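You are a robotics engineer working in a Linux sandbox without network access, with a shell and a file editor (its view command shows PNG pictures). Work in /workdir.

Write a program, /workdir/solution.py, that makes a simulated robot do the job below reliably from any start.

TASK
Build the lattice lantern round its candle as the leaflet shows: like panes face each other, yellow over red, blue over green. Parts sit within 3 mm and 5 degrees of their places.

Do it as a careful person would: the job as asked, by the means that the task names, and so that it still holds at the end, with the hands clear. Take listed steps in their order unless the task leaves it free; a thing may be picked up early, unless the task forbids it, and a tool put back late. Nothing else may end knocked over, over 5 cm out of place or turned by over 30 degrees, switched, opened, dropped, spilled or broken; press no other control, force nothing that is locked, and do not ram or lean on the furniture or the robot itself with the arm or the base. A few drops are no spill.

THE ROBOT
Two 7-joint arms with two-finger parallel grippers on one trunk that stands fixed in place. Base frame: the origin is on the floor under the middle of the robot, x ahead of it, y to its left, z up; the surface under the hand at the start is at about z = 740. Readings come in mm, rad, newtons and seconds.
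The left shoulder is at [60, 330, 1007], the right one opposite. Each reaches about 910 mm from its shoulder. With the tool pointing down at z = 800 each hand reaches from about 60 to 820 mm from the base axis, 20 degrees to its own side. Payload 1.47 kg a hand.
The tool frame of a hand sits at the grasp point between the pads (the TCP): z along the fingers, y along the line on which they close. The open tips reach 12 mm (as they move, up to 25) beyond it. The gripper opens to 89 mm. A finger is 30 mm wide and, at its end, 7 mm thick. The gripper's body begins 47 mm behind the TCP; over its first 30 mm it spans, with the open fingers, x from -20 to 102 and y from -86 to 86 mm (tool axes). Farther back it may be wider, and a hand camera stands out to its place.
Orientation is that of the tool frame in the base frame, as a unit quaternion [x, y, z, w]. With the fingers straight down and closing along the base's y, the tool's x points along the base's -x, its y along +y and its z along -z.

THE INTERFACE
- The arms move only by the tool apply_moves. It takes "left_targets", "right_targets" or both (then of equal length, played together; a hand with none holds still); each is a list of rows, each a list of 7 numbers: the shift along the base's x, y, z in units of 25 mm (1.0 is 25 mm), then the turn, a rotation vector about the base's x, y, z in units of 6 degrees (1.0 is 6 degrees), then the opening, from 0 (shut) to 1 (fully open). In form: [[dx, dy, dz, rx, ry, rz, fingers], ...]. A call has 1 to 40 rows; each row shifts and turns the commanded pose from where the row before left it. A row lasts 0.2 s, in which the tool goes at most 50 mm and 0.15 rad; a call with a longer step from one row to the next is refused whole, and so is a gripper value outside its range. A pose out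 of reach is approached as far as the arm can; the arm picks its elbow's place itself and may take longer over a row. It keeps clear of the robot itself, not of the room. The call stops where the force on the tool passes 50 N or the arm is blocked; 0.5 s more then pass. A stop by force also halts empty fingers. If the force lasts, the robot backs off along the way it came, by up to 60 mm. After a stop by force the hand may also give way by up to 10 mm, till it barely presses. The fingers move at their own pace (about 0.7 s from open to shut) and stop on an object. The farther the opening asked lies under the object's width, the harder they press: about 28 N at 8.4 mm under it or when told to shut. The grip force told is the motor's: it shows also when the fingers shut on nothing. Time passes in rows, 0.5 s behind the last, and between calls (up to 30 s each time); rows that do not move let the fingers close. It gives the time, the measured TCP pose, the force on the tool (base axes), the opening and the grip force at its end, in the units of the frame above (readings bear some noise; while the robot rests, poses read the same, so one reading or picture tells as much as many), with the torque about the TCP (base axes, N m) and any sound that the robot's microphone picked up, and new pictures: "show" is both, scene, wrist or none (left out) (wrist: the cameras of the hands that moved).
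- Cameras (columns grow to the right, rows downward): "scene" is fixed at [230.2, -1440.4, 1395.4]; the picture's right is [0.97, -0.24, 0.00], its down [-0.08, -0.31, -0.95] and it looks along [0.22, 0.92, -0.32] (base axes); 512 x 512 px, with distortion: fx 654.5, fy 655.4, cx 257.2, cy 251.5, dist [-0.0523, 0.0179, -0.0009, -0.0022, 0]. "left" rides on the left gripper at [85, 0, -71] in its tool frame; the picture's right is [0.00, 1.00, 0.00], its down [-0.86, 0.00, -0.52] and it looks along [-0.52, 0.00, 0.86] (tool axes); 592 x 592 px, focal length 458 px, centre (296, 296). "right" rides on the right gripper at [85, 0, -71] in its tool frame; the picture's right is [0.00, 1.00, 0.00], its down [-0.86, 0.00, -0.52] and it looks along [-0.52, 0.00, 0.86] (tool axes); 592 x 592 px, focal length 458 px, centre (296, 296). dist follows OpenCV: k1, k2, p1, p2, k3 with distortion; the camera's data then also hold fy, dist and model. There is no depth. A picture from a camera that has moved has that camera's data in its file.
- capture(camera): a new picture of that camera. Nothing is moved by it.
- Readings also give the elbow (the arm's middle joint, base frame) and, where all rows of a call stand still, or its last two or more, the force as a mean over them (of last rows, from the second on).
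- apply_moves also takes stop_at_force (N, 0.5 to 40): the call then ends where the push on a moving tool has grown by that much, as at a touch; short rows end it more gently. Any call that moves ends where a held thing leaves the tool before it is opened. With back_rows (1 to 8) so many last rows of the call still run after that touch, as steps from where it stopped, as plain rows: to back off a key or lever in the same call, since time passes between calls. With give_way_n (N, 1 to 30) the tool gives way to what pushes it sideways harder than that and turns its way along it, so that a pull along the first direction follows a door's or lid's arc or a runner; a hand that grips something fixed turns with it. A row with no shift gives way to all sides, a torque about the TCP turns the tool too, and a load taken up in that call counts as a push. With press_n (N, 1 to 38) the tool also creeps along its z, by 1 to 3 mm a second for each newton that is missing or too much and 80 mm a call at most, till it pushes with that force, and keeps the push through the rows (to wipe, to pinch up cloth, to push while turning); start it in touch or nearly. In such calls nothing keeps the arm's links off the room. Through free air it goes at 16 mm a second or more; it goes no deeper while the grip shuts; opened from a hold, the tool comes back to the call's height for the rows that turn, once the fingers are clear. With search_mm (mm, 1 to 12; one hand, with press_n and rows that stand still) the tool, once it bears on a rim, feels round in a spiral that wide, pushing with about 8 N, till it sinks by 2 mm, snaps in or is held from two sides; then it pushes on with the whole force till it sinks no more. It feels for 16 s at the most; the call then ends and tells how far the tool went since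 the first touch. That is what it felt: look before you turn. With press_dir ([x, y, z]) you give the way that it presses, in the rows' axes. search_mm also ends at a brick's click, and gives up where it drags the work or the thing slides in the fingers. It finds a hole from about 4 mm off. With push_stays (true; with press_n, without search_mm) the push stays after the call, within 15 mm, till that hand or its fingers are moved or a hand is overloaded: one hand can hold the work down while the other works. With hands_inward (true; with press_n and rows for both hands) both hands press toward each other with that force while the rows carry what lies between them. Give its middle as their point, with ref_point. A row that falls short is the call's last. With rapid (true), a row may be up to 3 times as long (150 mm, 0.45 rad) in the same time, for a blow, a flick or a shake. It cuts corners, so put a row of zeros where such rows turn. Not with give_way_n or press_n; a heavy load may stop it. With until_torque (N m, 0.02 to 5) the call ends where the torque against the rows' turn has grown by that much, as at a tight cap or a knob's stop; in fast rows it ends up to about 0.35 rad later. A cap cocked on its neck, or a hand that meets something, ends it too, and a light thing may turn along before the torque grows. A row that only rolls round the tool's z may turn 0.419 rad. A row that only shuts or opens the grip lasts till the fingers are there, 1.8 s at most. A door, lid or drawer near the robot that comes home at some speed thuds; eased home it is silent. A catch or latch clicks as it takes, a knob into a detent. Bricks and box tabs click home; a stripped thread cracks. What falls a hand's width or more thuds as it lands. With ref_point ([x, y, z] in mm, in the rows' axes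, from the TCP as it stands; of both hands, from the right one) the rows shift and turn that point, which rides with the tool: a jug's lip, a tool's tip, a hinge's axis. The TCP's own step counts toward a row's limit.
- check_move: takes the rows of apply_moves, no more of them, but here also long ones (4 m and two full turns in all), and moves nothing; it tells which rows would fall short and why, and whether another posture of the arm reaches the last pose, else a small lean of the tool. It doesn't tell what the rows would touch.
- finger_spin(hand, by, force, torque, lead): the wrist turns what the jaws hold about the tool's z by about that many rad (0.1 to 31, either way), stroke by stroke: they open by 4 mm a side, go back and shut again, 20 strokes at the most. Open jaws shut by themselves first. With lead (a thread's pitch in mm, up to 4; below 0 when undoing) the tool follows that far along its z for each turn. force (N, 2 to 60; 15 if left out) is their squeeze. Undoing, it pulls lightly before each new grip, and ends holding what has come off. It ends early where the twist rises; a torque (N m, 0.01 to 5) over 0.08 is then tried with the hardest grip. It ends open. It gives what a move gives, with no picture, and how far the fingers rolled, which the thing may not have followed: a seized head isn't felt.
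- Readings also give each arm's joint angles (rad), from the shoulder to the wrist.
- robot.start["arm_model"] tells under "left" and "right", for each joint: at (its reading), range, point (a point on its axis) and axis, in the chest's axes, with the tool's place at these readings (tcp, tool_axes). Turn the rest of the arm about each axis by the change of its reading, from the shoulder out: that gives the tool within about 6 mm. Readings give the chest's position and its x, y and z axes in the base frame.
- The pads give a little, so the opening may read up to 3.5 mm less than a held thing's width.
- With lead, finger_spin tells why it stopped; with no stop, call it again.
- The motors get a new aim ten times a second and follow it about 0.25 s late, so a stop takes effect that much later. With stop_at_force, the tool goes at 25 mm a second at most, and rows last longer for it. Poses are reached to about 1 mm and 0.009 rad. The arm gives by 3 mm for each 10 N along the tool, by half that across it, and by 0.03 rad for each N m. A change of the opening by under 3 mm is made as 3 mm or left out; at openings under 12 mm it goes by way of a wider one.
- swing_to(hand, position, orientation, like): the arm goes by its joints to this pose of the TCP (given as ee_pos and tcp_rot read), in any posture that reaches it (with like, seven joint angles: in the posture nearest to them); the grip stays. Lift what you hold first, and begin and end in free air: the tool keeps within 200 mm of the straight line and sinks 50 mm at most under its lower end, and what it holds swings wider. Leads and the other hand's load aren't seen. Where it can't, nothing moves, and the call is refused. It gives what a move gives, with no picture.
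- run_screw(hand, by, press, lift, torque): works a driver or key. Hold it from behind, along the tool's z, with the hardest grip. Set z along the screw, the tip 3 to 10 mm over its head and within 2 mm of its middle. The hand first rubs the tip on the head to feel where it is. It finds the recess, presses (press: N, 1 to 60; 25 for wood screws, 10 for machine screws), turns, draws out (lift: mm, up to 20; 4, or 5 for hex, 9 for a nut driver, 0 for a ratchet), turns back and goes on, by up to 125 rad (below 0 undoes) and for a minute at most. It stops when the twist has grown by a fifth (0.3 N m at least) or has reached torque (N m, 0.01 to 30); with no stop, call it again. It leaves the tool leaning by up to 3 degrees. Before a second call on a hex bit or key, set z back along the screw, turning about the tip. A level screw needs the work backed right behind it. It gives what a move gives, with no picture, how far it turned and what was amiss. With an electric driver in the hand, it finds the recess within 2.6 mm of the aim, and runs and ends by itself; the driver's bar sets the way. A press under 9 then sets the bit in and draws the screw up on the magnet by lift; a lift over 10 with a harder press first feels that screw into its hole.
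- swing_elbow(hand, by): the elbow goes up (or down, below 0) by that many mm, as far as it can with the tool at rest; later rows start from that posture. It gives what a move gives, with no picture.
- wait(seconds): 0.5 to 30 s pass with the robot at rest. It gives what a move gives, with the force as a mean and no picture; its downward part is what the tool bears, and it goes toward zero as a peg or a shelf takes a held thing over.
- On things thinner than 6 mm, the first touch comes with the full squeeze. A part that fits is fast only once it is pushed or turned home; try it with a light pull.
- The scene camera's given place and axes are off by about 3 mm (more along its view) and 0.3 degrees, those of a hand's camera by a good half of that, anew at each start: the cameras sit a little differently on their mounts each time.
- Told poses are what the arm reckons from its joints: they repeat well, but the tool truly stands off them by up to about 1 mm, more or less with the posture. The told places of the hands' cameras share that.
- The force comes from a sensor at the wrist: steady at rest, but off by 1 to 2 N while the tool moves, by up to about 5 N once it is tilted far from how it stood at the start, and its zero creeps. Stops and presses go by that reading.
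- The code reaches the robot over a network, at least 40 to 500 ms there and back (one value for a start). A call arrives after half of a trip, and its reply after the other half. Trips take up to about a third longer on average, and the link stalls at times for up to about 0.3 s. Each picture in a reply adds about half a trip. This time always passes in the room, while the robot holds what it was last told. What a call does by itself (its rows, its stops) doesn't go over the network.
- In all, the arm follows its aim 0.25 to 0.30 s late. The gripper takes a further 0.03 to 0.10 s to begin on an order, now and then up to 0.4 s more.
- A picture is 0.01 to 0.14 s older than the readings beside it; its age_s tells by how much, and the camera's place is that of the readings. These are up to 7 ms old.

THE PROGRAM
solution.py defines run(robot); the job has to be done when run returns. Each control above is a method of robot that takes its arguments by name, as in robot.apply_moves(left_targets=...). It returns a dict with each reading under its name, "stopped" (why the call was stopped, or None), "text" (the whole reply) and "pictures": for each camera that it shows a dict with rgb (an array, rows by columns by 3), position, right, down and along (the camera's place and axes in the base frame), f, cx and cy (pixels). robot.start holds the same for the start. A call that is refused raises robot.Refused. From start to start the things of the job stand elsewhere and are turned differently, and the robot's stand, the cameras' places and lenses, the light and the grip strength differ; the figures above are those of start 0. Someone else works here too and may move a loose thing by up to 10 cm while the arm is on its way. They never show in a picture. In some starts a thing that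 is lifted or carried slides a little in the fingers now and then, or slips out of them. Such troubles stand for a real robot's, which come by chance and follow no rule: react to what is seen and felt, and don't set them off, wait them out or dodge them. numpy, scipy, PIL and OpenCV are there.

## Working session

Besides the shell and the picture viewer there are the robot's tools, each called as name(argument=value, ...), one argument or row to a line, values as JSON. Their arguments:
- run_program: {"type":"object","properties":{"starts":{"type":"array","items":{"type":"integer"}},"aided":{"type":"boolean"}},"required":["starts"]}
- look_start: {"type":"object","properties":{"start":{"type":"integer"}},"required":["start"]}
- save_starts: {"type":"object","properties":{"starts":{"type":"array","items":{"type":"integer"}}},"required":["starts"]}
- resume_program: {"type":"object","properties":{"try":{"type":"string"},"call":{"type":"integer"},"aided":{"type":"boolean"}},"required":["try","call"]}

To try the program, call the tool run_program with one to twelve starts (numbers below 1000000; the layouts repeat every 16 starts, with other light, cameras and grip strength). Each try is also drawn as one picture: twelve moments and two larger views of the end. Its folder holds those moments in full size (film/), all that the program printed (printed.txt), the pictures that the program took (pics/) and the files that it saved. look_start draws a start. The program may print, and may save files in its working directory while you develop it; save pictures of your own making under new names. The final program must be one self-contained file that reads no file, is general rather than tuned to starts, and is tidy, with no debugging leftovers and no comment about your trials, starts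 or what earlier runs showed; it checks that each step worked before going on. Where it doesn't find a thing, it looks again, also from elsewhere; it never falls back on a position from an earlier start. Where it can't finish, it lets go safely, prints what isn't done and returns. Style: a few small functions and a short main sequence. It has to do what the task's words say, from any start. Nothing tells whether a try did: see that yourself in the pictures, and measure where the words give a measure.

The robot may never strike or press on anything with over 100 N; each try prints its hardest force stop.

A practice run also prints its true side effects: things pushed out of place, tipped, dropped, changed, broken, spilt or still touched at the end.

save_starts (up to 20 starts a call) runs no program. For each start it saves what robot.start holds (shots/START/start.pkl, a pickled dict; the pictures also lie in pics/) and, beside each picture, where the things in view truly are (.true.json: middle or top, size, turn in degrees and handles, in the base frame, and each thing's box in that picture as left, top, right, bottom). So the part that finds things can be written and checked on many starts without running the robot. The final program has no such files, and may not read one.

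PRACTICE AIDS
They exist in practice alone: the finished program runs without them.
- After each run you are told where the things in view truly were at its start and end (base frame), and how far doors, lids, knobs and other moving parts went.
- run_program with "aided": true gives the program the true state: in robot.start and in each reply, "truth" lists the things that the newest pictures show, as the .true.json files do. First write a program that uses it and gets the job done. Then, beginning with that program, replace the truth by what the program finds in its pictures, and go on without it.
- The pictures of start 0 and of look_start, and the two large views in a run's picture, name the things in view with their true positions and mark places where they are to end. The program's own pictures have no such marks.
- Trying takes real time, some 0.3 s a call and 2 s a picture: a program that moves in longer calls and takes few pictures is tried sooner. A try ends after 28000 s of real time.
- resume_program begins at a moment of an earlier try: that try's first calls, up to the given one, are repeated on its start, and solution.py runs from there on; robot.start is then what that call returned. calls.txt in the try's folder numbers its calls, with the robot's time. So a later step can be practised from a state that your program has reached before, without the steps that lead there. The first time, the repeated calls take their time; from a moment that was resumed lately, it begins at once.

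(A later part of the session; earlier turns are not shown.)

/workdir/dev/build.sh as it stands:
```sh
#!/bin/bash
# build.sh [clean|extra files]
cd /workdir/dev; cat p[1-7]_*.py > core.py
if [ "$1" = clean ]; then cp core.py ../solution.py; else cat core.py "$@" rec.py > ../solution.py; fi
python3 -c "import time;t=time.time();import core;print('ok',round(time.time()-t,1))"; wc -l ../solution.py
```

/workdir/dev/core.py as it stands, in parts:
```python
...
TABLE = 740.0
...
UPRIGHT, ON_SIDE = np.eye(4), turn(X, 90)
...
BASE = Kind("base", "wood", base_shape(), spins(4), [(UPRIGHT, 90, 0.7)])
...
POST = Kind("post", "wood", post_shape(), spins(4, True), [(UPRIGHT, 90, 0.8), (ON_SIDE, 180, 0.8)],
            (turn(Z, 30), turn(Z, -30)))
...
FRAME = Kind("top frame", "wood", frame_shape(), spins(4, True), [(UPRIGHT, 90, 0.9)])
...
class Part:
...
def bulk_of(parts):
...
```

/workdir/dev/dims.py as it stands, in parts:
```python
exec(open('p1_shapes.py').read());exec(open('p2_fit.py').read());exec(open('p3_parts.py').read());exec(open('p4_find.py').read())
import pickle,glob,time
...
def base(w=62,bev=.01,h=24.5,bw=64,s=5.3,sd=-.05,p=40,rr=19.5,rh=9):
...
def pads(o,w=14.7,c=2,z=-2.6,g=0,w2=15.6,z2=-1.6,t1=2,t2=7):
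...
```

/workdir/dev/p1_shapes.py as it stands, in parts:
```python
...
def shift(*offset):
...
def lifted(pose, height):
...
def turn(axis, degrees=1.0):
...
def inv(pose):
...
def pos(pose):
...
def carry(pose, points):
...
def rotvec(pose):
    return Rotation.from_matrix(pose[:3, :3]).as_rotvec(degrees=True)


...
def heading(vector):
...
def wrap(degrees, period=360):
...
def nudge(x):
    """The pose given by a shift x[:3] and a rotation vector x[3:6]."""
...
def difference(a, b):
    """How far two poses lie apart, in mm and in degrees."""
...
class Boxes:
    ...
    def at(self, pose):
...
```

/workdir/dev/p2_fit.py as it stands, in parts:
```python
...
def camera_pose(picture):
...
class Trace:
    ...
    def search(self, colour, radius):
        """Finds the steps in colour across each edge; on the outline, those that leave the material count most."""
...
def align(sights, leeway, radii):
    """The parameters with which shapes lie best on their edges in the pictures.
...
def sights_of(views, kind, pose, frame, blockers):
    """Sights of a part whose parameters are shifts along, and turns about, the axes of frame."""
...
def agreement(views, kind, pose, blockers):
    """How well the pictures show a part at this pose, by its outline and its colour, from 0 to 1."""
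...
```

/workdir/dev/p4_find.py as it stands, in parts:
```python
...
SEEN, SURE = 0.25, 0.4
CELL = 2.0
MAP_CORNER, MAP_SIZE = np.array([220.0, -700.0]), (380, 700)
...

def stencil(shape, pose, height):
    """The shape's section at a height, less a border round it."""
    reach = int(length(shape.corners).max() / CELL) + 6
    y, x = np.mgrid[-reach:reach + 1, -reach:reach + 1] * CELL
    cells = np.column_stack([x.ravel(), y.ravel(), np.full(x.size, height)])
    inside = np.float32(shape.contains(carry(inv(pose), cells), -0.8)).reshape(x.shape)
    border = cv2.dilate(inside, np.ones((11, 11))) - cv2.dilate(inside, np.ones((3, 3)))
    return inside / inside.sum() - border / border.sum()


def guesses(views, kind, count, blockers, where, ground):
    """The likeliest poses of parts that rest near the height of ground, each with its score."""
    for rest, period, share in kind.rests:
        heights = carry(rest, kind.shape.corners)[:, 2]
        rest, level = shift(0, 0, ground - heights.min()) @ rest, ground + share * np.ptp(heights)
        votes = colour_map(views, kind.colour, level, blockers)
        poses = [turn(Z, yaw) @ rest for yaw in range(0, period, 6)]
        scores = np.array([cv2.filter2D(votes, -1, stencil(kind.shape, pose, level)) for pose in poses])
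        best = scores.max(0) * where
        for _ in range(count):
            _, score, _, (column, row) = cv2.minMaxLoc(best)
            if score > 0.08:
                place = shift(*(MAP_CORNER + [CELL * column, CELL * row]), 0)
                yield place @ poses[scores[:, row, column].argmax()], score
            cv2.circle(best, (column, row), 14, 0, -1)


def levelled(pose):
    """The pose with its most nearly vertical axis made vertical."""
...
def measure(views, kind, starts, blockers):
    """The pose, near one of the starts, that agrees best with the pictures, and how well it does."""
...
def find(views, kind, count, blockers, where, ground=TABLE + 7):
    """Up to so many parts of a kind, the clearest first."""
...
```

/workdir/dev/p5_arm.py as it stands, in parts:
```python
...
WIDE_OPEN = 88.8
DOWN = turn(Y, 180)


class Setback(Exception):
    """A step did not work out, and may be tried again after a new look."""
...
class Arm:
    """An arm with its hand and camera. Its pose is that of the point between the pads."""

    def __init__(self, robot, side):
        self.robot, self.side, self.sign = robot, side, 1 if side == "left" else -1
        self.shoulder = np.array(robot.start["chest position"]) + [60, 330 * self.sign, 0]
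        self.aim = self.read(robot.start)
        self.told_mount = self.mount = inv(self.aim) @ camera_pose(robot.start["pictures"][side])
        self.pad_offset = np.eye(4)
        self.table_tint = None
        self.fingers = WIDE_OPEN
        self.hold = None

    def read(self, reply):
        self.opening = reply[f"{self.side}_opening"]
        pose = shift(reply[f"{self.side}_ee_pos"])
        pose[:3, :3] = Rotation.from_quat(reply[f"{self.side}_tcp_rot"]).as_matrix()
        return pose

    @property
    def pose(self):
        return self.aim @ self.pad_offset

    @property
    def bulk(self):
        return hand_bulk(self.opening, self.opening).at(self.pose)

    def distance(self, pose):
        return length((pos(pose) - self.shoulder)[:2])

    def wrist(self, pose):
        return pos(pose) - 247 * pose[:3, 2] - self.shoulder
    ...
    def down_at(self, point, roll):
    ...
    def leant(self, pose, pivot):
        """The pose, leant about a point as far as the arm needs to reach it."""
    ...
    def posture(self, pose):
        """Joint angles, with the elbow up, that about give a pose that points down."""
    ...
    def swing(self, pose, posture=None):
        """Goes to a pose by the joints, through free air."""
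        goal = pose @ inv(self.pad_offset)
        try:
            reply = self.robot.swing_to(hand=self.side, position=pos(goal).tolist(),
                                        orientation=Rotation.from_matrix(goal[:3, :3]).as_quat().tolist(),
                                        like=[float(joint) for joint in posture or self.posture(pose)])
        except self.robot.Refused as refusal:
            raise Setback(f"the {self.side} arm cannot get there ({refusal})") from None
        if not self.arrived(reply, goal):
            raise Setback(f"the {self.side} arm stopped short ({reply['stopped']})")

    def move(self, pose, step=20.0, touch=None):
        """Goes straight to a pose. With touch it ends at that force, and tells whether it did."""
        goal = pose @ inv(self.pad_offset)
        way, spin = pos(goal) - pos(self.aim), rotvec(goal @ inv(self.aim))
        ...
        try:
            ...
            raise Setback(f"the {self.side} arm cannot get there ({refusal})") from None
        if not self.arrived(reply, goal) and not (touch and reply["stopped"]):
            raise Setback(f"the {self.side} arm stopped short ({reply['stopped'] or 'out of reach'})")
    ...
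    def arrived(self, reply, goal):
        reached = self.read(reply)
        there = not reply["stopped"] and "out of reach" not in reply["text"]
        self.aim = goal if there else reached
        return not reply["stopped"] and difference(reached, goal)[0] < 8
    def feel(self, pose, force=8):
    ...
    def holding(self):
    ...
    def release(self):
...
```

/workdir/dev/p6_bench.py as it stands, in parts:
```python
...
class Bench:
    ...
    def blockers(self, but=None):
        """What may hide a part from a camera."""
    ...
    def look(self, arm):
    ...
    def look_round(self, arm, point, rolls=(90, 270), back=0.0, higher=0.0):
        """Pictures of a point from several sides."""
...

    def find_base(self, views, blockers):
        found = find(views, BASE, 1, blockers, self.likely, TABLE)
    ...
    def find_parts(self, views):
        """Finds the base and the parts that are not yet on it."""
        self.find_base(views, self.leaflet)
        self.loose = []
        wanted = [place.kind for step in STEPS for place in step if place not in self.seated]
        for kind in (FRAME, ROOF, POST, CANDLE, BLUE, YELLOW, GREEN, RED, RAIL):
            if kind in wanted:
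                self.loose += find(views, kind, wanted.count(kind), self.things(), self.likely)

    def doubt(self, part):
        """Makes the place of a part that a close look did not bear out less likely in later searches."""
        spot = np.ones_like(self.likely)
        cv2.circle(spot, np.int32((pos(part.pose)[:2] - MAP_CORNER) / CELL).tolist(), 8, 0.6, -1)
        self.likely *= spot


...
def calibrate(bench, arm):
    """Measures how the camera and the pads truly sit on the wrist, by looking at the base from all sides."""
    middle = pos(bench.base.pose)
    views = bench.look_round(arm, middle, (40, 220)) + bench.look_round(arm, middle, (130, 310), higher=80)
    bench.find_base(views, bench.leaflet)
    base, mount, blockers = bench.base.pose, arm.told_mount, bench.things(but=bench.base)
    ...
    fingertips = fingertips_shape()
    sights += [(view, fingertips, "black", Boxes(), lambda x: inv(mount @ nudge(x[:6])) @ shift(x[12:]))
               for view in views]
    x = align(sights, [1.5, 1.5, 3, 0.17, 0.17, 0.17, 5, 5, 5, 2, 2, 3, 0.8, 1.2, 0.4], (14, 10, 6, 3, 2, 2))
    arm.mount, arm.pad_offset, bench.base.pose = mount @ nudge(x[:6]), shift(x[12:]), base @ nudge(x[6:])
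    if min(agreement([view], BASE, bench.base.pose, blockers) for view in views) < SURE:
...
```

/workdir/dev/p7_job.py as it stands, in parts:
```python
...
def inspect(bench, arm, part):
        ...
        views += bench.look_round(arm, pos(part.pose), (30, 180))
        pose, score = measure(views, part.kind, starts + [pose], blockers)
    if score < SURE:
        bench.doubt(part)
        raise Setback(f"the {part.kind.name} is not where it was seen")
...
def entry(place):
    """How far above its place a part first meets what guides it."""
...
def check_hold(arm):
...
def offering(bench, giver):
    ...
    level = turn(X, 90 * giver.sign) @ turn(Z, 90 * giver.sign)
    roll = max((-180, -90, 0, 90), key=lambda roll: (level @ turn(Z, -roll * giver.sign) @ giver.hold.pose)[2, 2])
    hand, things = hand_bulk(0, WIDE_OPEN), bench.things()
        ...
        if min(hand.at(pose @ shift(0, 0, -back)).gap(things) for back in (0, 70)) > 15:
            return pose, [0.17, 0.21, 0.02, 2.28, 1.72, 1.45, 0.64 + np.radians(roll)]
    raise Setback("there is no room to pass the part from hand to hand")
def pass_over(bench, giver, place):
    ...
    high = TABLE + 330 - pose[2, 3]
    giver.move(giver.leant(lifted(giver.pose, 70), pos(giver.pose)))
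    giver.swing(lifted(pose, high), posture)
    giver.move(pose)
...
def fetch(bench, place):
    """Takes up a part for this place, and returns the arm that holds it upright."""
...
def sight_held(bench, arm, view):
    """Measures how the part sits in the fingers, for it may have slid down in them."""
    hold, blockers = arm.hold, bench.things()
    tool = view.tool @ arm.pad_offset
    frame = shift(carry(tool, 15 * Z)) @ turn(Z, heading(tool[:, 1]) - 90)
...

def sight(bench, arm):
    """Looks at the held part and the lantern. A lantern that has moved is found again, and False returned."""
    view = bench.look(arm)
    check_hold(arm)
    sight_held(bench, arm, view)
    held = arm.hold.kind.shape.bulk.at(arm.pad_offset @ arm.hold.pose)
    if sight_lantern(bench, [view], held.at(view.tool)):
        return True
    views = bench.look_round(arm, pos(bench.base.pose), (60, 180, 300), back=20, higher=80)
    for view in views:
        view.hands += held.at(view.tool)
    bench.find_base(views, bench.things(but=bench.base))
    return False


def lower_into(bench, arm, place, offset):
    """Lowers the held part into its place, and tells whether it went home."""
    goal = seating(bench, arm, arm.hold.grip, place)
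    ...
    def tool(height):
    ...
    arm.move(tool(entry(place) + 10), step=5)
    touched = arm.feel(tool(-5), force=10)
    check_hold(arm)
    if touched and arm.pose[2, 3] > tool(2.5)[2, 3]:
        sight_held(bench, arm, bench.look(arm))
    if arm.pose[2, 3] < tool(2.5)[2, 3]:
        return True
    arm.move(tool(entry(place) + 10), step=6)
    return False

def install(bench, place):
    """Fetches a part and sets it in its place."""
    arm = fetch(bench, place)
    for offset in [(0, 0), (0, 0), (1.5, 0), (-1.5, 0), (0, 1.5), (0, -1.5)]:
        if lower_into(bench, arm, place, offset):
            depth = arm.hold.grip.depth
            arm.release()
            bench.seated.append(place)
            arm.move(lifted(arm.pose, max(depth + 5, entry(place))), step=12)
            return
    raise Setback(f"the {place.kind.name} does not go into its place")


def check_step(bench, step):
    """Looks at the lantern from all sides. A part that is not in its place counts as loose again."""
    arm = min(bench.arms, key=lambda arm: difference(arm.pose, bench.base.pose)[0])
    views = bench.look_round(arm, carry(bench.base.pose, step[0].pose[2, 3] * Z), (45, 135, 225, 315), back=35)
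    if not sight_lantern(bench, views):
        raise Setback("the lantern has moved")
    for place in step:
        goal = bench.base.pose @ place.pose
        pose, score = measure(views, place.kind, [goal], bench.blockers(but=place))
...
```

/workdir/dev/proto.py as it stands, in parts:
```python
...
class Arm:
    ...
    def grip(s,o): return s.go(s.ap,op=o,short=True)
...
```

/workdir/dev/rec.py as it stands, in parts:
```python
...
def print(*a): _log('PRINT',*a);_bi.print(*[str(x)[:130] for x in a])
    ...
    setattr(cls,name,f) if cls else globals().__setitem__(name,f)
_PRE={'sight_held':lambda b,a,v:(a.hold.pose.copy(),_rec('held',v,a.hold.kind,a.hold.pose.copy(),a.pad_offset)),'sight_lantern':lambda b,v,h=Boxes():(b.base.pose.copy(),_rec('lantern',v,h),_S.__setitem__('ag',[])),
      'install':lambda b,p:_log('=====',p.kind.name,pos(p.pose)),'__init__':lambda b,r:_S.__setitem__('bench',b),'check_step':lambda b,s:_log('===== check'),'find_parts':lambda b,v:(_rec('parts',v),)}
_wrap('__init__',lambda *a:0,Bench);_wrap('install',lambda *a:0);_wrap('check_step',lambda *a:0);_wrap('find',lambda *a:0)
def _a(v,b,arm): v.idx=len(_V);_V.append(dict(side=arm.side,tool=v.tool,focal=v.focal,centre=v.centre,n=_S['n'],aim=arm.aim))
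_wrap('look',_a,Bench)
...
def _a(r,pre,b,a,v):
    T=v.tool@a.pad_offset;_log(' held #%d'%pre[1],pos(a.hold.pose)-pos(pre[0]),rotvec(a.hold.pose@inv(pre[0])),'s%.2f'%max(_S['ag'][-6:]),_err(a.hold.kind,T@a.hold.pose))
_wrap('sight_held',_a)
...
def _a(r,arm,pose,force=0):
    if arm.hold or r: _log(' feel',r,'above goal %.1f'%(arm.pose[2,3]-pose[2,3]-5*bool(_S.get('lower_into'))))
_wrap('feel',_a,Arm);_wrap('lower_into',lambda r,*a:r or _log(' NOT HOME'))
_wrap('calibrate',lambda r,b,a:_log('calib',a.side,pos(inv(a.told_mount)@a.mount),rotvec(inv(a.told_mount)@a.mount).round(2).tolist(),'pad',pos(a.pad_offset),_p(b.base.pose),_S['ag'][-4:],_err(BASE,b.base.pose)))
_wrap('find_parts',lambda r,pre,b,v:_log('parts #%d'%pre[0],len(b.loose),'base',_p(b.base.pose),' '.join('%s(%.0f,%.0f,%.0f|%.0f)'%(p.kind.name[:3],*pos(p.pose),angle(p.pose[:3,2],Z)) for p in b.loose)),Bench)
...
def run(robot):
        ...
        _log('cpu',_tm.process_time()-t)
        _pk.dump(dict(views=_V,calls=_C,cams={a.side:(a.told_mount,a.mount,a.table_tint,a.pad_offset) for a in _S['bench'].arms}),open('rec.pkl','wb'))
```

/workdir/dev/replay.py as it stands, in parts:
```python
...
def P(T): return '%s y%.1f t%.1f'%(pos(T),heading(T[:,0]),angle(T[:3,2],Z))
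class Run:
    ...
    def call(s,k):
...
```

View /tmp/o.png

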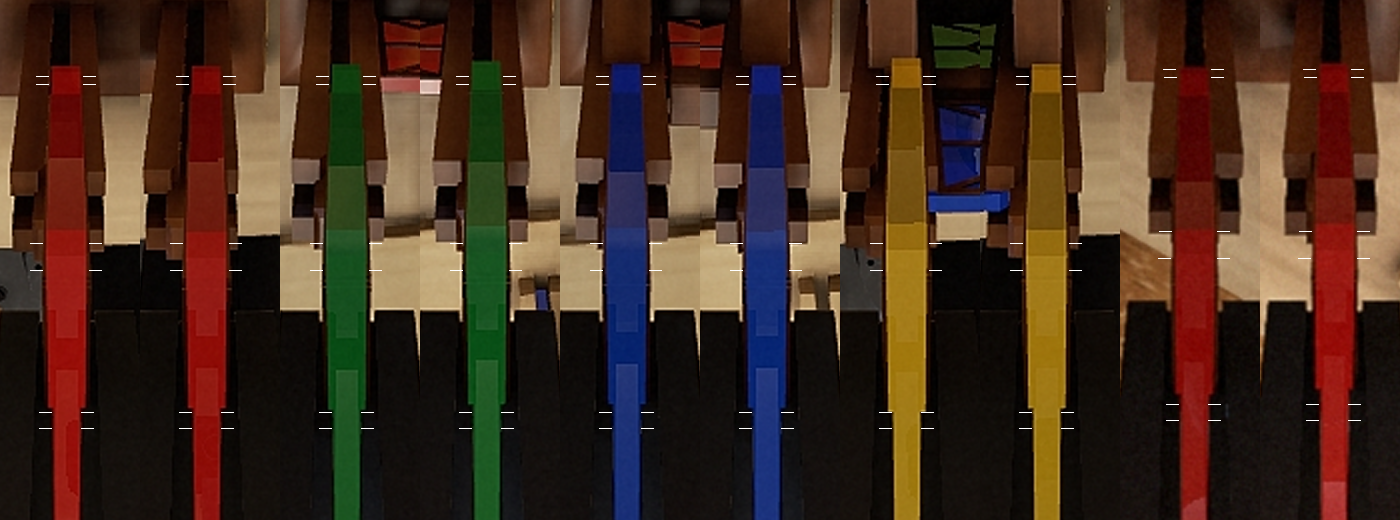

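```bash
cd /workdir/dev; cat > ed.py <<'EOF'
import re
def sub(f,*pairs):
    s=open(f).read()
    for a,b in zip(pairs[::2],pairs[1::2]):
        assert s.count(a)==1,(f,s.count(a),a)
        s=s.replace(a,b)
    open(f,'w').write(s)
def redef(f,name,text,indent=''):
    s=open(f).read()
    m=re.search(r'^%s(def|class) %s\b.*?\n(?=\n*(^ {0,%d}[^\s)]|\Z))'%(indent,name,len(indent)),s,re.S|re.M)
    assert m,name
    open(f,'w').write(s[:m.start()]+text.lstrip('\n')+(s[m.end():] if text else s[m.end():].lstrip('\n')))
EOF
python3 - <<'EOF'
from ed import *
sub('p5_arm.py','''DOWN = turn(Y, 180)
''','''DOWN = turn(Y, 180)
CAMERA_PLACE = np.array([85.0, 0.0, -71.0])
''','''    """An arm with its hand and camera. Its pose is that of the point between the pads."""
''','''    """An arm with its hand and camera. Bias is how far its readings lie from its camera's told places."""
''','''        self.aim = self.read(robot.start)
        self.told_mount = self.mount = inv(self.aim) @ camera_pose(robot.start["pictures"][side])
        self.pad_offset = np.eye(4)
''','''        tool, camera = self.read(robot.start), camera_pose(robot.start["pictures"][side])
        self.bias = shift(carry(tool, CAMERA_PLACE) - pos(camera))
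        self.pose = inv(self.bias) @ tool
        self.told_mount = self.mount = inv(self.pose) @ camera
''','''    @property
    def pose(self):
        return self.aim @ self.pad_offset

''','','''through free air."""
        goal = pose @ inv(self.pad_offset)
''','''through free air."""
''','position=pos(goal).tolist()','position=pos(self.bias @ pose).tolist()','from_matrix(goal[:3, :3])','from_matrix(pose[:3, :3])',
'''        if not self.arrived(reply, goal):
''','''        if not self.arrived(reply, pose):
''','''        goal = pose @ inv(self.pad_offset)
        way, spin = pos(goal) - pos(self.aim), rotvec(goal @ inv(self.aim))
''','''        way, spin = pos(pose) - pos(self.pose), rotvec(pose @ inv(self.pose))
''','if not self.arrived(reply, goal) and','if not self.arrived(reply, pose) and','reached = self.read(reply)','reached = inv(self.bias) @ self.read(reply)','self.aim = goal if','self.pose = goal if')
redef('p6_bench.py','find_base','''
    def woodwork(self, pose):
        """The base and the posts and frame on it, were it at this pose, each with what may hide it."""
        pieces, around = [Part(BASE, UPRIGHT), *self.seated], self.blockers(but=self.base)
        return [(piece.kind, pose @ piece.pose, around + bulk_of(p for p in pieces if p is not piece).at(pose))
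                for piece in pieces if piece.kind in (BASE, POST, FRAME)]

    def measure_lantern(self, views, start):
        """The lantern's pose on the table near a start, and how well the pictures agree with it."""
        sights = [sight for kind, pose, blockers in self.woodwork(start)
                  for sight in sights_of(views, kind, pose, start, blockers)]
        pose = start @ nudge(align(sights, [3, 3, 0.01, 0.001, 0.001, 2], (10, 7, 5, 3, 2)))
        scores = sorted(agreement(views, *piece) for piece in self.woodwork(pose))
        return pose, np.mean(scores[len(scores) // 2:])

    def find_lantern(self, views):
        """Finds the base with the parts on it, in its old place or elsewhere."""
        before = self.base.pose
        starts = [shift((pos(guess) - pos(before)) * [1, 1, 0]) @ before
                  @ turn(Z, wrap(heading(guess[:, 0]) - heading(before[:, 0]), 90))
                  for guess, _ in guesses(views, BASE, 3, self.leaflet, self.likely, TABLE)]
        pose, score = max((self.measure_lantern(views, start) for start in [before, *starts]), key=lambda r: r[1])
        if score < SEEN:
            raise Setback("the lantern is not to be seen")
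        self.base.pose = pose

    def find_base(self, views):
        found = find(views, BASE, 1, self.leaflet, self.likely, TABLE)
        if not found:
            raise Setback("the base is not to be seen")
        self.base = found[0]
''','    ')
sub('p6_bench.py','''        self.find_base(views, self.leaflet)
        self.loose = []
''','''        self.loose = []
        if self.seated:
            self.find_lantern(views)
        else:
            self.find_base(views)
''','bench.find_base(views, bench.leaflet)','bench.find_base(views)',
'''lambda x: inv(mount @ nudge(x[:6])) @ shift(x[12:]))
               for view in views]''','lambda x: inv(mount @ nudge(x[:6]))) for view in views]',', 2, 2, 3, 0.8, 1.2, 0.4]',', 2, 2, 3]',
'arm.mount, arm.pad_offset, bench.base.pose = mount @ nudge(x[:6]), shift(x[12:]), base @ nudge(x[6:])','arm.mount, bench.base.pose = mount @ nudge(x[:6]), levelled(base @ nudge(x[6:]))',
'Measures how the camera and the pads truly sit on the wrist, by looking at the base from all sides.','Measures how the camera truly sits on the hand, from the fingertips and the base seen from all sides.')
sub('p4_find.py','''def stencil(''','''def disc(point, radius):
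    """A map that is 1 near a point and 0 elsewhere."""
    cell = np.int32((point[:2] - MAP_CORNER) / CELL).tolist()
    return cv2.circle(np.zeros(MAP_SIZE[::-1], np.float32), cell, int(radius / CELL), 1, -1)


def stencil(''')
sub('p6_bench.py','''        spot = np.ones_like(self.likely)
        cv2.circle(spot, np.int32((pos(part.pose)[:2] - MAP_CORNER) / CELL).tolist(), 8, 0.6, -1)
        self.likely *= spot
''','''        self.likely *= 1 - 0.4 * disc(pos(part.pose), 16)
''')
f='p7_job.py'
sub(f,'''        pose, score = measure(views, part.kind, starts + [pose], blockers)
''','''        starts += [guess for guess, _ in guesses(views, part.kind, 1, blockers, disc(pos(part.pose), 35))]
        pose, score = measure(views, part.kind, starts + [pose], blockers)
''','max((-180, -90, 0, 90), key','max((0, 90, 180, 270), key','0.64 + np.radians(roll)]','np.radians(roll) - 2.5]',
'''    giver.move(giver.leant(lifted(giver.pose, 70), pos(giver.pose)))
''','''    giver.move(giver.leant(lifted(giver.pose, 50), pos(giver.pose)))
    giver.swing(giver.down_at(pos(pose) + [0, 120 * giver.sign, high], 180 + np.degrees(posture[6])))
''','tool = view.tool @ arm.pad_offset','tool = view.tool')
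sub('p4_find.py','def guesses(views, kind, count, blockers, where, ground):','def guesses(views, kind, count, blockers, where, ground=TABLE + 7):')
redef(f,'sight_lantern','''
def sight_lantern(bench, views):
    """Measures where the lantern stands, and tells whether that is still about where it stood."""
    pose, score = bench.measure_lantern(views, bench.base.pose)
    if score < SURE or difference(pose, bench.base.pose)[0] > 5:
        return False
    bench.base.pose = pose
    return True
''')
redef(f,'sight','''
def sight(bench, arm):
    """Looks at the held part and the lantern, and tells whether both are still where they should be."""
    view = bench.look(arm)
    if not arm.holding():
        return False
    sight_held(bench, arm, view)
    held = arm.hold.kind.shape.bulk.at(arm.hold.pose)
    view.hands += held.at(view.tool)
    if sight_lantern(bench, [view]):
        return True
    views = bench.look_round(arm, pos(bench.base.pose), (60, 180, 300), back=20, higher=80)
    for view in views:
        view.hands += held.at(view.tool)
    bench.find_lantern(views)
    return False
''')
sub(f,'''    touched = arm.feel(tool(-5), force=10)
    check_hold(arm)
    if touched and arm.pose[2, 3] > tool(2.5)[2, 3]:
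        sight_held(bench, arm, bench.look(arm))
    if arm.pose[2, 3] < tool(2.5)[2, 3]:
        return True
''','''    arm.feel(tool(-8))
    if arm.pose[2, 3] > tool(3)[2, 3]:
        sight_held(bench, arm, bench.look(arm))
    if arm.pose[2, 3] < tool(4.5)[2, 3]:
        return True
''')
redef(f,'install','''
def install(bench, place):
    """Fetches a part and sets it in its place. One that slips out over the lantern is looked for there first."""
    arm = fetch(bench, place)
    offsets = [(0, 0), (0, 0), (1.5, 0), (-1.5, 0), (0, 1.5), (0, -1.5)]
    if not any(lower_into(bench, arm, place, offset) or not arm.holding() for offset in offsets):
        raise Setback(f"the {place.kind.name} does not go into its place")
    slipped, depth = not arm.holding(), arm.hold.grip.depth
    arm.release()
    bench.seated.append(place)
    arm.move(lifted(arm.pose, 0 if slipped else max(depth + 5, entry(place))), step=12)
    if slipped:
        check_places(bench, [place])
''')
sub(f,'def check_step(bench, step):','def check_places(bench, places):','step[0].pose[2, 3]','places[0].pose[2, 3]','''    for place in step:
        goal =''','''    for place in places:
        goal =''','    check_step(bench, step)','    check_places(bench, step)')
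s=open('rec.py').read()
s=s.replace('check_step','check_places').replace(',a.hold.pose.copy(),a.pad_offset))',',a.hold.pose.copy()))').replace('v.tool@a.pad_offset','v.tool').replace("'pad',pos(a.pad_offset),",'').replace('a.table_tint,a.pad_offset','a.table_tint,None').replace('aim=arm.aim','aim=arm.pose').replace("-5*bool(","-8*bool(")
open('rec.py','w').write(s)
EOF
grep -n "pad_offset\|\.aim" p?_*.py rec.py | cut -c1-100; bash build.sh
cat > t.py <<'EOF'
from replay import *
import time
r=Run('011_start13')
for k in (230,274,307,341,377):
    b,(v,)=r.call(k);b.base.pose=shift(467.8,-24.8,768.5)@turn(Z,34.4)
    if k in(274,341): b.base.pose=shift(60,40,0)@b.base.pose@turn(Z,20)
    o=b.measure_lantern;L=[]
    b.measure_lantern=lambda *a:(L.append(o(*a)),L[-1])[1]
    t=time.time();b.find_parts(v);print(k,P(b.base.pose),[round(float(l[1]),2) for l in L],len(b.loose),round(time.time()-t,1))
EOF
python3 t.py
```

```text
ok 0.4
1498 ../solution.py
230 [468.  -25.2 768.5] y34.4 t0.0 [0.66, 0.17, 0.66, 0.26] 8 6.2
274 [468.  -25.2 768.5] y34.5 t0.0 [0.19, 0.19, 0.25, 0.68] 8 6.6
307 [468.1 -25.1 768.5] y34.4 t0.0 [0.65, 0.22, 0.65, 0.22] 8 6.1
341 [468.  -25.1 768.5] y34.4 t0.0 [0.21, 0.25, 0.63, 0.17] 8 6.0
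377 [468.2 -25.3 768.5] y34.4 t0.0 [0.63, 0.23, 0.64, 0.25] 7 5.9
```

```bash
cd /workdir/dev; python3 - <<'EOF'
from ed import *
sub('p6_bench.py','''        if score < SEEN:
            raise Setback("the lantern is''','''        if score < SURE:
            raise Setback("the lantern is''')
EOF
bash build.sh; cat > sum.sh <<'EOF'
#!/bin/bash
# compact summary of runs
for d in "$@"; do echo "## $d"; grep -E "feel|=====|PRINT|cpu|Error|NO GRIP|offer" $d/out.txt | sed -E 's/.*===== check.*//; s/.*===== ([a-z]{3}).*/|\1/; s/.*feel (T|F)[a-z]+ above goal (.*)/\1\2/; s/^ *([0-9]+) +[0-9]+ PRINT (Setback: )?(the )?(.{0,60}).*/<\1 \4>/; s/.*offer.*/HO/; s/.*NO GRIP/NG/; s/^ *([0-9]+) +([0-9]+) cpu ([0-9]+).*/n\1 t\2 cpu\3/' | tr '\n' ' ' | sed -E 's/ +/ /g' | cut -c1-${W:-900}; echo; done
EOF
df -h /workdir | tail -1; du -sh ../runs
```

```text
ok 0.4
1498 ../solution.py
/dev/vda        252G  2.4G   79G   3% /
916M	../runs
```

run_program(
  starts=[1,2,3,4,6,7,8,9],
  aided=true,
)

```text
start 1: the program ran to its end; ended at 820 s after 536 calls; force stops 0; side effects: none; picture: runs/012_start1/film.png
truly, at the start (base frame, mm): lantern base middle [613.0, 154.0, 758.0], turned -47.0 degrees; grooved post middle [609.0, 503.0, 818.0], turned -89.0 degrees; grooved post middle [610.0, 447.0, 818.0], turned -89.0 degrees; grooved post middle [611.0, 391.0, 818.0], turned -89.0 degrees; grooved post middle [612.0, 335.0, 818.0], turned -89.0 degrees; red pane middle [568.0, -213.0, 774.0], turned -86.0 degrees; yellow pane middle [561.0, -103.0, 774.0], turned -86.0 degrees; cross rail middle [354.0, 525.0, 757.0], turned 124.0 degrees; green pane middle [641.0, -98.0, 774.0], turned -86.0 degrees; blue pane middle [608.0, -210.0, 774.0], turned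 -86.0 degrees; cross rail middle [667.0, 355.0, 746.0], turned -89.0 degrees; red pane middle [601.0, -100.0, 774.0], turned -86.0 degrees; yellow pane middle [648.0, -207.0, 774.0], turned -86.0 degrees; cross rail middle [439.0, 384.0, 757.0], turned 19.0 degrees; green pane middle [528.0, -215.0, 774.0], turned -86.0 degrees; blue pane middle [521.0, -106.0, 774.0], turned -86.0 degrees
truly, at the end (base frame, mm): lantern base middle [540.0, 81.0, 758.0], turned -47.0 degrees; grooved post middle [609.0, 503.0, 818.0], turned -89.0 degrees; grooved post middle [610.0, 447.0, 818.0], turned -89.0 degrees; grooved post middle [611.0, 391.0, 818.0], turned -89.0 degrees; grooved post middle [612.0, 335.0, 818.0], turned -89.0 degrees; red pane middle [568.0, -213.0, 774.0], turned -86.0 degrees; yellow pane middle [561.0, -103.0, 774.0], turned -86.0 degrees; cross rail middle [354.0, 525.0, 757.0], turned 124.0 degrees; green pane middle [641.0, -98.0, 774.0], turned -86.0 degrees; blue pane middle [608.0, -210.0, 774.0], turned -86.0 degrees; cross rail middle [667.0, 355.0, 746.0], turned -89.0 degrees; red pane middle [601.0, -100.0, 774.0], turned -86.0 degrees; yellow pane middle [648.0, -207.0, 774.0], turned -86.0 degrees; cross rail middle [439.0, 384.0, 757.0], turned 19.0 degrees; green pane middle [528.0, -215.0, 774.0], turned -86.0 degrees; blue pane middle [521.0, -106.0, 774.0], turned -86.0 degrees
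Setback: the post is not where it was seen.
Setback: the post is not where it was seen.
Setback: the post is not where it was seen.
Setback: the post is not where it was seen.
Setback: the post is not where it was seen.
Setback: the post is not where it was seen.
Setback: the post is not where it was seen.
Setback: the post is not where it was seen.
Not done: post, post, post, post, red pane, red pane, green pane, green pane, rail, rail, rail, rail, blue pane, blue pane, yellow

start 2: the program ran to its end; ended at 2625 s after 1573 calls; force stops 0; side effects: none; picture: runs/012_start2/film.png
truly, at the start (base frame, mm): lantern base middle [631.0, -22.0, 758.0], turned -5.0 degrees; grooved post middle [729.0, 363.0, 818.0], turned -90.0 degrees; grooved post middle [728.0, 307.0, 818.0], turned -90.0 degrees; grooved post middle [728.0, 251.0, 818.0], turned -90.0 degrees; grooved post middle [728.0, 195.0, 818.0], turned -90.0 degrees; red pane middle [648.0, -325.0, 774.0], turned -88.0 degrees; yellow pane middle [644.0, -215.0, 774.0], turned -88.0 degrees; cross rail middle [648.0, 200.0, 757.0], turned 84.0 degrees; green pane middle [724.0, -212.0, 774.0], turned -88.0 degrees; blue pane middle [688.0, -323.0, 774.0], turned -88.0 degrees; cross rail middle [460.0, 384.0, 754.0], turned 22.0 degrees; red pane middle [684.0, -213.0, 774.0], turned -88.0 degrees; yellow pane middle [728.0, -322.0, 774.0], turned -88.0 degrees; cross rail middle [554.0, 149.0, 754.0], turned -30.0 degrees; green pane middle [608.0, -326.0, 774.0], turned -88.0 degrees; blue pane middle [604.0, -216.0, 774.0], turned -88.0 degrees
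truly, at the end (base frame, mm): lantern base middle [601.0, -1.0, 758.0], turned -5.0 degrees; grooved post middle [558.0, -38.0, 823.0], turned -95.0 degrees; grooved post middle [565.0, 42.0, 824.0], turned -95.0 degrees; grooved post middle [638.0, -45.0, 824.0], turned -95.0 degrees; grooved post middle [645.0, 35.0, 823.0], turned -95.0 degrees; red pane middle [561.0, 2.0, 792.0], turned 85.0 degrees; yellow pane middle [562.0, 3.0, 854.0], turned -95.0 degrees; cross rail middle [605.0, 38.0, 823.0], turned 174.0 degrees; green pane middle [605.0, 39.0, 792.0], turned 175.0 degrees; blue pane middle [605.0, 39.0, 854.0], turned -5.0 degrees; cross rail middle [562.0, 2.0, 823.0], turned -95.0 degrees; blue pane middle [598.0, -41.0, 854.0], turned 175.0 degrees; top frame middle [601.0, -1.0, 886.0], turned 174.0 degrees; brass roof middle [542.0, 319.0, 780.0], turned 69.0 degrees; teal cloth middle [529.0, -625.0, 758.0], its own corners [[511.0, -619.0, 741.0], [466.0, -555.0, 755.0], [518.0, -523.0, 749.0], [606.0, -706.0, 741.0]], 30% lying open; pane board middle [604.0, -271.0, 751.0], turned -88.0 degrees
Setback: the roof does not go into its place.
Setback: the roof has moved.
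Setback: the roof does not go into its place.
Setback: the roof does not go into its place.
Setback: the roof does not go into its place.
Setback: the left arm stopped short (stopped in row 8 (left hand): the held thing left the tool; the commanded pose is now the mea
Setback: the roof does not go into its place.
Setback: the roof does not go into its place.
Not done: roof.

start 3: the program ran to its end; ended at 3066 s after 1937 calls; force stops 0; side effects: none; picture: runs/012_start3/film.png
truly, at the start (base frame, mm): lantern base middle [645.0, -8.0, 758.0], turned -149.0 degrees; grooved post middle [722.0, 349.0, 818.0], turned -90.0 degrees; grooved post middle [722.0, 293.0, 818.0], turned -90.0 degrees; grooved post middle [722.0, 237.0, 818.0], turned -90.0 degrees; grooved post middle [722.0, 181.0, 818.0], turned -90.0 degrees; red pane middle [657.0, -391.0, 774.0], turned -100.0 degrees; yellow pane middle [675.0, -282.0, 774.0], turned -100.0 degrees; cross rail middle [542.0, 167.0, 757.0], turned 149.0 degrees; green pane middle [754.0, -296.0, 774.0], turned -100.0 degrees; blue pane middle [696.0, -397.0, 774.0], turned -100.0 degrees; cross rail middle [637.0, 125.0, 746.0], turned -179.0 degrees; red pane middle [715.0, -289.0, 774.0], turned -100.0 degrees; yellow pane middle [735.0, -404.0, 774.0], turned -100.0 degrees; cross rail middle [456.0, 152.0, 755.0], turned -12.0 degrees; green pane middle [617.0, -384.0, 774.0], turned -100.0 degrees; blue pane middle [636.0, -275.0, 774.0], turned -100.0 degrees
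truly, at the end (base frame, mm): lantern base middle [601.0, -1.0, 758.0], turned -149.0 degrees; grooved post middle [587.0, -56.0, 824.0], turned -149.0 degrees; grooved post middle [656.0, -15.0, 824.0], turned -149.0 degrees; grooved post middle [615.0, 55.0, 824.0], turned -149.0 degrees; grooved post middle [546.0, 13.0, 823.0], turned -149.0 degrees; red pane middle [622.0, -35.0, 792.0], turned -149.0 degrees; yellow pane middle [622.0, -35.0, 854.0], turned -149.0 degrees; green pane middle [567.0, -21.0, 792.0], turned -59.0 degrees; blue pane middle [567.0, -22.0, 854.0], turned -59.0 degrees; cross rail middle [567.0, -20.0, 823.0], turned -60.0 degrees; cross rail middle [622.0, -35.0, 823.0], turned 32.0 degrees; top frame middle [601.0, 0.0, 886.0], turned 121.0 degrees; brass roof middle [605.0, 404.0, 777.0], turned -150.0 degrees; post board middle [610.0, 265.0, 751.0], turned -90.0 degrees; pane board middle [647.0, -332.0, 751.0], turned -99.0 degrees
Setback: the green pane is not where it was seen.
Setback: the blue pane is not where it was seen.
Setback: the roof does not go into its place.
Setback: the roof does not go into its place.
Setback: the roof does not go into its place.
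Setback: the roof does not go into its place.
Setback: the roof does not go into its place.
Setback: the roof does not go into its place.
Setback: the roof does not go into its place.
Setback: the roof does not go into its place.
Not done: roof.

start 4: the program ran to its end; ended at 1199 s after 732 calls; force stops 0; side effects: none; picture: runs/012_start4/film.png
truly, at the start (base frame, mm): lantern base middle [494.0, 140.0, 758.0], turned -144.0 degrees; grooved post middle [628.0, 547.0, 818.0], turned -84.0 degrees; grooved post middle [633.0, 491.0, 818.0], turned -84.0 degrees; grooved post middle [639.0, 435.0, 818.0], turned -84.0 degrees; grooved post middle [645.0, 379.0, 818.0], turned -84.0 degrees; red pane middle [564.0, -158.0, 774.0], turned -90.0 degrees; yellow pane middle [564.0, -48.0, 774.0], turned -90.0 degrees; cross rail middle [409.0, 543.0, 757.0], turned 173.0 degrees; green pane middle [644.0, -48.0, 774.0], turned -90.0 degrees; blue pane middle [604.0, -158.0, 774.0], turned -90.0 degrees; cross rail middle [422.0, 424.0, 757.0], turned 43.0 degrees; red pane middle [604.0, -48.0, 774.0], turned -90.0 degrees; yellow pane middle [644.0, -158.0, 774.0], turned -90.0 degrees; cross rail middle [387.0, 476.0, 757.0], turned -16.0 degrees; green pane middle [524.0, -158.0, 774.0], turned -90.0 degrees; blue pane middle [524.0, -48.0, 774.0], turned -90.0 degrees
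truly, at the end (base frame, mm): lantern base middle [494.0, 140.0, 758.0], turned -144.0 degrees; grooved post middle [550.0, 131.0, 823.0], turned -144.0 degrees; grooved post middle [485.0, 84.0, 823.0], turned -144.0 degrees; grooved post middle [438.0, 148.0, 823.0], turned -144.0 degrees; grooved post middle [503.0, 196.0, 823.0], turned -144.0 degrees; red pane middle [471.0, 173.0, 792.0], turned -144.0 degrees; yellow pane middle [564.0, -48.0, 774.0], turned -90.0 degrees; cross rail middle [409.0, 543.0, 757.0], turned 173.0 degrees; green pane middle [614.0, -55.0, 764.0], turned -90.0 degrees; blue pane middle [604.0, -158.0, 774.0], turned -90.0 degrees; cross rail middle [422.0, 424.0, 757.0], turned 43.0 degrees; red pane middle [518.0, 108.0, 792.0], turned -144.0 degrees; yellow pane middle [644.0, -158.0, 774.0], turned -90.0 degrees; cross rail middle [387.0, 476.0, 757.0], turned -16.0 degrees; green pane middle [462.0, 117.0, 792.0], turned -54.0 degrees; blue pane middle [524.0, -48.0, 774.0], turned -90.0 degrees
Setback: the right arm stopped short (stopped in row 4 (right hand): the held thing left the tool; the commanded pose is now the m
Setback: there was no room to take the green pane.
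Setback: there was no room to take the green pane.
Setback: there was no room to take the green pane.
Setback: there was no room to take the green pane.
Setback: there was no room to take the green pane.
Setback: there was no room to take the green pane.
Setback: there was no room to take the green pane.
Not done: green pane, rail, rail, rail, rail, blue pane, blue pane, yellow pane, yellow pane, top frame, roof.

start 6: the program ran to its end; ended at 1521 s after 1011 calls; force stops 0; side effects: none; picture: runs/012_start6/film.png
truly, at the start (base frame, mm): lantern base middle [613.0, -39.0, 758.0], turned -116.0 degrees; grooved post middle [622.0, 299.0, 818.0], turned -90.0 degrees; grooved post middle [622.0, 243.0, 818.0], turned -90.0 degrees; grooved post middle [622.0, 187.0, 818.0], turned -90.0 degrees; grooved post middle [622.0, 131.0, 818.0], turned -90.0 degrees; red pane middle [552.0, -445.0, 774.0], turned -94.0 degrees; yellow pane middle [559.0, -336.0, 774.0], turned -94.0 degrees; cross rail middle [435.0, 270.0, 757.0], turned -90.0 degrees; green pane middle [639.0, -341.0, 774.0], turned -94.0 degrees; blue pane middle [592.0, -448.0, 774.0], turned -94.0 degrees; cross rail middle [449.0, 155.0, 757.0], turned -54.0 degrees; red pane middle [599.0, -338.0, 774.0], turned -94.0 degrees; yellow pane middle [632.0, -451.0, 774.0], turned -94.0 degrees; cross rail middle [488.0, 347.0, 747.0], turned 171.0 degrees; green pane middle [512.0, -443.0, 774.0], turned -94.0 degrees; blue pane middle [519.0, -333.0, 774.0], turned -94.0 degrees
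truly, at the end (base frame, mm): lantern base middle [580.0, -30.0, 758.0], turned -116.0 degrees; grooved post middle [527.0, -49.0, 823.0], turned -116.0 degrees; grooved post middle [599.0, -83.0, 823.0], turned -116.0 degrees; grooved post middle [634.0, -11.0, 823.0], turned -116.0 degrees; grooved post middle [561.0, 23.0, 823.0], turned -116.0 degrees; red pane middle [564.0, -66.0, 792.0], turned -26.0 degrees; yellow pane middle [559.0, -336.0, 774.0], turned -94.0 degrees; cross rail middle [564.0, -66.0, 823.0], turned -25.0 degrees; green pane middle [545.0, -12.0, 792.0], turned -115.0 degrees; blue pane middle [592.0, -448.0, 774.0], turned -94.0 degrees; yellow pane middle [632.0, -451.0, 774.0], turned -94.0 degrees; cross rail middle [488.0, 347.0, 747.0], turned 171.0 degrees; blue pane middle [519.0, -333.0, 774.0], turned -94.0 degrees; cross rail middle [599.0, 6.0, 823.0], turned -26.0 degrees; top frame middle [382.0, -450.0, 757.0], turned 80.0 degrees; brass roof middle [430.0, 19.0, 770.0], turned -90.0 degrees
Setback: there was no room to take the rail.
Setback: there was no room to take the rail.
Setback: there was no room to take the rail.
Setback: there was no room to take the rail.
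Setback: there was no room to take the rail.
Setback: there was no room to take the rail.
Setback: there was no room to take the rail.
Setback: there was no room to take the rail.
Not done: rail, blue pane, blue pane, yellow pane, yellow pane, top frame, roof.

start 7: the program ran to its end; ended at 2456 s after 1716 calls; force stops 0; side effects: none; picture: runs/012_start7/film.png
truly, at the start (base frame, mm): lantern base middle [614.0, -29.0, 758.0], turned 48.0 degrees; grooved post middle [666.0, 311.0, 818.0], turned -90.0 degrees; grooved post middle [666.0, 255.0, 818.0], turned -90.0 degrees; grooved post middle [666.0, 199.0, 818.0], turned -90.0 degrees; grooved post middle [666.0, 143.0, 818.0], turned -90.0 degrees; red pane middle [631.0, -438.0, 774.0], turned -85.0 degrees; yellow pane middle [621.0, -329.0, 774.0], turned -85.0 degrees; cross rail middle [468.0, 250.0, 757.0], turned -177.0 degrees; green pane middle [701.0, -322.0, 774.0], turned -85.0 degrees; blue pane middle [671.0, -435.0, 774.0], turned -85.0 degrees; cross rail middle [498.0, 166.0, 757.0], turned 59.0 degrees; red pane middle [661.0, -325.0, 774.0], turned -85.0 degrees; yellow pane middle [711.0, -431.0, 774.0], turned -85.0 degrees; cross rail middle [416.0, 313.0, 757.0], turned -47.0 degrees; green pane middle [591.0, -442.0, 774.0], turned -85.0 degrees; blue pane middle [581.0, -332.0, 774.0], turned -85.0 degrees
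truly, at the end (base frame, mm): lantern base middle [590.0, -18.0, 758.0], turned 48.0 degrees; grooved post middle [587.0, 38.0, 823.0], turned -132.0 degrees; grooved post middle [534.0, -21.0, 823.0], turned -132.0 degrees; grooved post middle [593.0, -75.0, 823.0], turned -133.0 degrees; grooved post middle [647.0, -15.0, 823.0], turned -132.0 degrees; red pane middle [561.0, 8.0, 792.0], turned 48.0 degrees; yellow pane middle [561.0, 8.0, 854.0], turned 48.0 degrees; cross rail middle [621.0, -45.0, 823.0], turned -132.0 degrees; green pane middle [618.0, 11.0, 792.0], turned -42.0 degrees; blue pane middle [618.0, 11.0, 854.0], turned -42.0 degrees; cross rail middle [618.0, 12.0, 823.0], turned -42.0 degrees; red pane middle [621.0, -45.0, 792.0], turned 48.0 degrees; yellow pane middle [621.0, -45.0, 854.0], turned 48.0 degrees; cross rail middle [561.0, 8.0, 823.0], turned 48.0 degrees; top frame middle [591.0, -18.0, 886.0], turned -42.0 degrees; brass roof middle [584.0, 276.0, 780.0], turned -91.0 degrees
Setback: the roof does not go into its place.
Setback: the roof does not go into its place.
Setback: the roof does not go into its place.
Setback: the roof does not go into its place.
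Setback: the roof does not go into its place.
Setback: the roof does not go into its place.
Setback: the roof does not go into its place.
Setback: the roof does not go into its place.
Not done: roof.

start 8: the program ran to its end; ended at 896 s after 493 calls; force stops 0; side effects: none; picture: runs/012_start8/film.png
truly, at the start (base frame, mm): lantern base middle [585.0, 66.0, 758.0], turned -105.0 degrees; grooved post middle [757.0, 422.0, 818.0], turned -87.0 degrees; grooved post middle [760.0, 366.0, 818.0], turned -87.0 degrees; grooved post middle [762.0, 310.0, 818.0], turned -87.0 degrees; grooved post middle [765.0, 254.0, 818.0], turned -87.0 degrees; red pane middle [695.0, -277.0, 774.0], turned -102.0 degrees; yellow pane middle [719.0, -169.0, 774.0], turned -102.0 degrees; cross rail middle [678.0, 303.0, 757.0], turned 1.0 degrees; green pane middle [797.0, -187.0, 774.0], turned -102.0 degrees; blue pane middle [734.0, -285.0, 774.0], turned -102.0 degrees; cross rail middle [601.0, 245.0, 757.0], turned -63.0 degrees; red pane middle [758.0, -178.0, 774.0], turned -102.0 degrees; yellow pane middle [773.0, -294.0, 774.0], turned -102.0 degrees; cross rail middle [508.0, 346.0, 757.0], turned -173.0 degrees; green pane middle [656.0, -268.0, 774.0], turned -102.0 degrees; blue pane middle [680.0, -161.0, 774.0], turned -102.0 degrees
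truly, at the end (base frame, mm): lantern base middle [571.0, 40.0, 758.0], turned -105.0 degrees; grooved post middle [757.0, 422.0, 818.0], turned -87.0 degrees; grooved post middle [760.0, 366.0, 818.0], turned -87.0 degrees; grooved post middle [762.0, 310.0, 818.0], turned -87.0 degrees; grooved post middle [765.0, 254.0, 818.0], turned -87.0 degrees; red pane middle [695.0, -277.0, 774.0], turned -102.0 degrees; yellow pane middle [719.0, -169.0, 774.0], turned -102.0 degrees; cross rail middle [678.0, 303.0, 757.0], turned 1.0 degrees; green pane middle [797.0, -187.0, 774.0], turned -102.0 degrees; blue pane middle [734.0, -285.0, 774.0], turned -102.0 degrees; cross rail middle [601.0, 245.0, 757.0], turned -63.0 degrees; red pane middle [758.0, -178.0, 774.0], turned -102.0 degrees; yellow pane middle [773.0, -294.0, 774.0], turned -102.0 degrees; cross rail middle [508.0, 346.0, 757.0], turned -173.0 degrees; green pane middle [656.0, -268.0, 774.0], turned -102.0 degrees; blue pane middle [680.0, -161.0, 774.0], turned -102.0 degrees
Setback: the candle is not where it was seen.
Setback: the candle is not where it was seen.
Setback: the candle is not where it was seen.
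Setback: the candle is not where it was seen.
Setback: the candle is not where it was seen.
Setback: the candle is not where it was seen.
Setback: the candle is not where it was seen.
Setback: the candle is not where it was seen.
Not done: candle, post, post, post, post, red pane, red pane, green pane, green pane, rail, rail, rail, rail, blue pane, blue pane

start 9: the program ran to its end; ended at 1671 s after 1031 calls; force stops 0; side effects: none; picture: runs/012_start9/film.png
truly, at the start (base frame, mm): lantern base middle [714.0, 40.0, 758.0], turned 71.0 degrees; grooved post middle [722.0, 399.0, 818.0], turned -90.0 degrees; grooved post middle [722.0, 343.0, 818.0], turned -90.0 degrees; grooved post middle [722.0, 287.0, 818.0], turned -90.0 degrees; grooved post middle [722.0, 231.0, 818.0], turned -90.0 degrees; red pane middle [652.0, -284.0, 774.0], turned -92.0 degrees; yellow pane middle [656.0, -174.0, 774.0], turned -92.0 degrees; cross rail middle [510.0, 456.0, 746.0], turned 0.0 degrees; green pane middle [735.0, -177.0, 774.0], turned -92.0 degrees; blue pane middle [692.0, -285.0, 774.0], turned -92.0 degrees; cross rail middle [751.0, 456.0, 746.0], turned -44.0 degrees; red pane middle [696.0, -175.0, 774.0], turned -92.0 degrees; yellow pane middle [732.0, -287.0, 774.0], turned -92.0 degrees; cross rail middle [540.0, 268.0, 757.0], turned 82.0 degrees; green pane middle [612.0, -283.0, 774.0], turned -92.0 degrees; blue pane middle [616.0, -173.0, 774.0], turned -92.0 degrees
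truly, at the end (base frame, mm): lantern base middle [600.0, -1.0, 758.0], turned 71.0 degrees; grooved post middle [651.0, 24.0, 824.0], turned -110.0 degrees; grooved post middle [549.0, -25.0, 823.0], turned -109.0 degrees; grooved post middle [624.0, -52.0, 824.0], turned -110.0 degrees; grooved post middle [575.0, 51.0, 824.0], turned -109.0 degrees; yellow pane middle [588.0, -38.0, 854.0], turned -19.0 degrees; cross rail middle [614.0, 37.0, 823.0], turned -19.0 degrees; green pane middle [562.0, 13.0, 792.0], turned -109.0 degrees; blue pane middle [563.0, 13.0, 854.0], turned -109.0 degrees; cross rail middle [562.0, 13.0, 823.0], turned -109.0 degrees; red pane middle [614.0, 37.0, 792.0], turned 160.0 degrees; yellow pane middle [614.0, 37.0, 854.0], turned 160.0 degrees; blue pane middle [638.0, -14.0, 854.0], turned 71.0 degrees; top frame middle [533.0, -274.0, 757.0], turned 102.0 degrees; brass roof middle [626.0, 324.0, 780.0], turned -90.0 degrees; teal cloth middle [529.0, -576.0, 758.0], its own corners [[510.0, -570.0, 741.0], [466.0, -505.0, 755.0], [517.0, -473.0, 749.0], [605.0, -656.0, 741.0]], 30% lying open
Setback: the yellow pane is not in its place.
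Setback: no yellow pane is to be seen.
Setback: no yellow pane is to be seen.
Setback: no yellow pane is to be seen.
Setback: no yellow pane is to be seen.
Setback: no yellow pane is to be seen.
Setback: no yellow pane is to be seen.
Setback: no yellow pane is to be seen.
Not done: yellow pane, top frame, roof.
```

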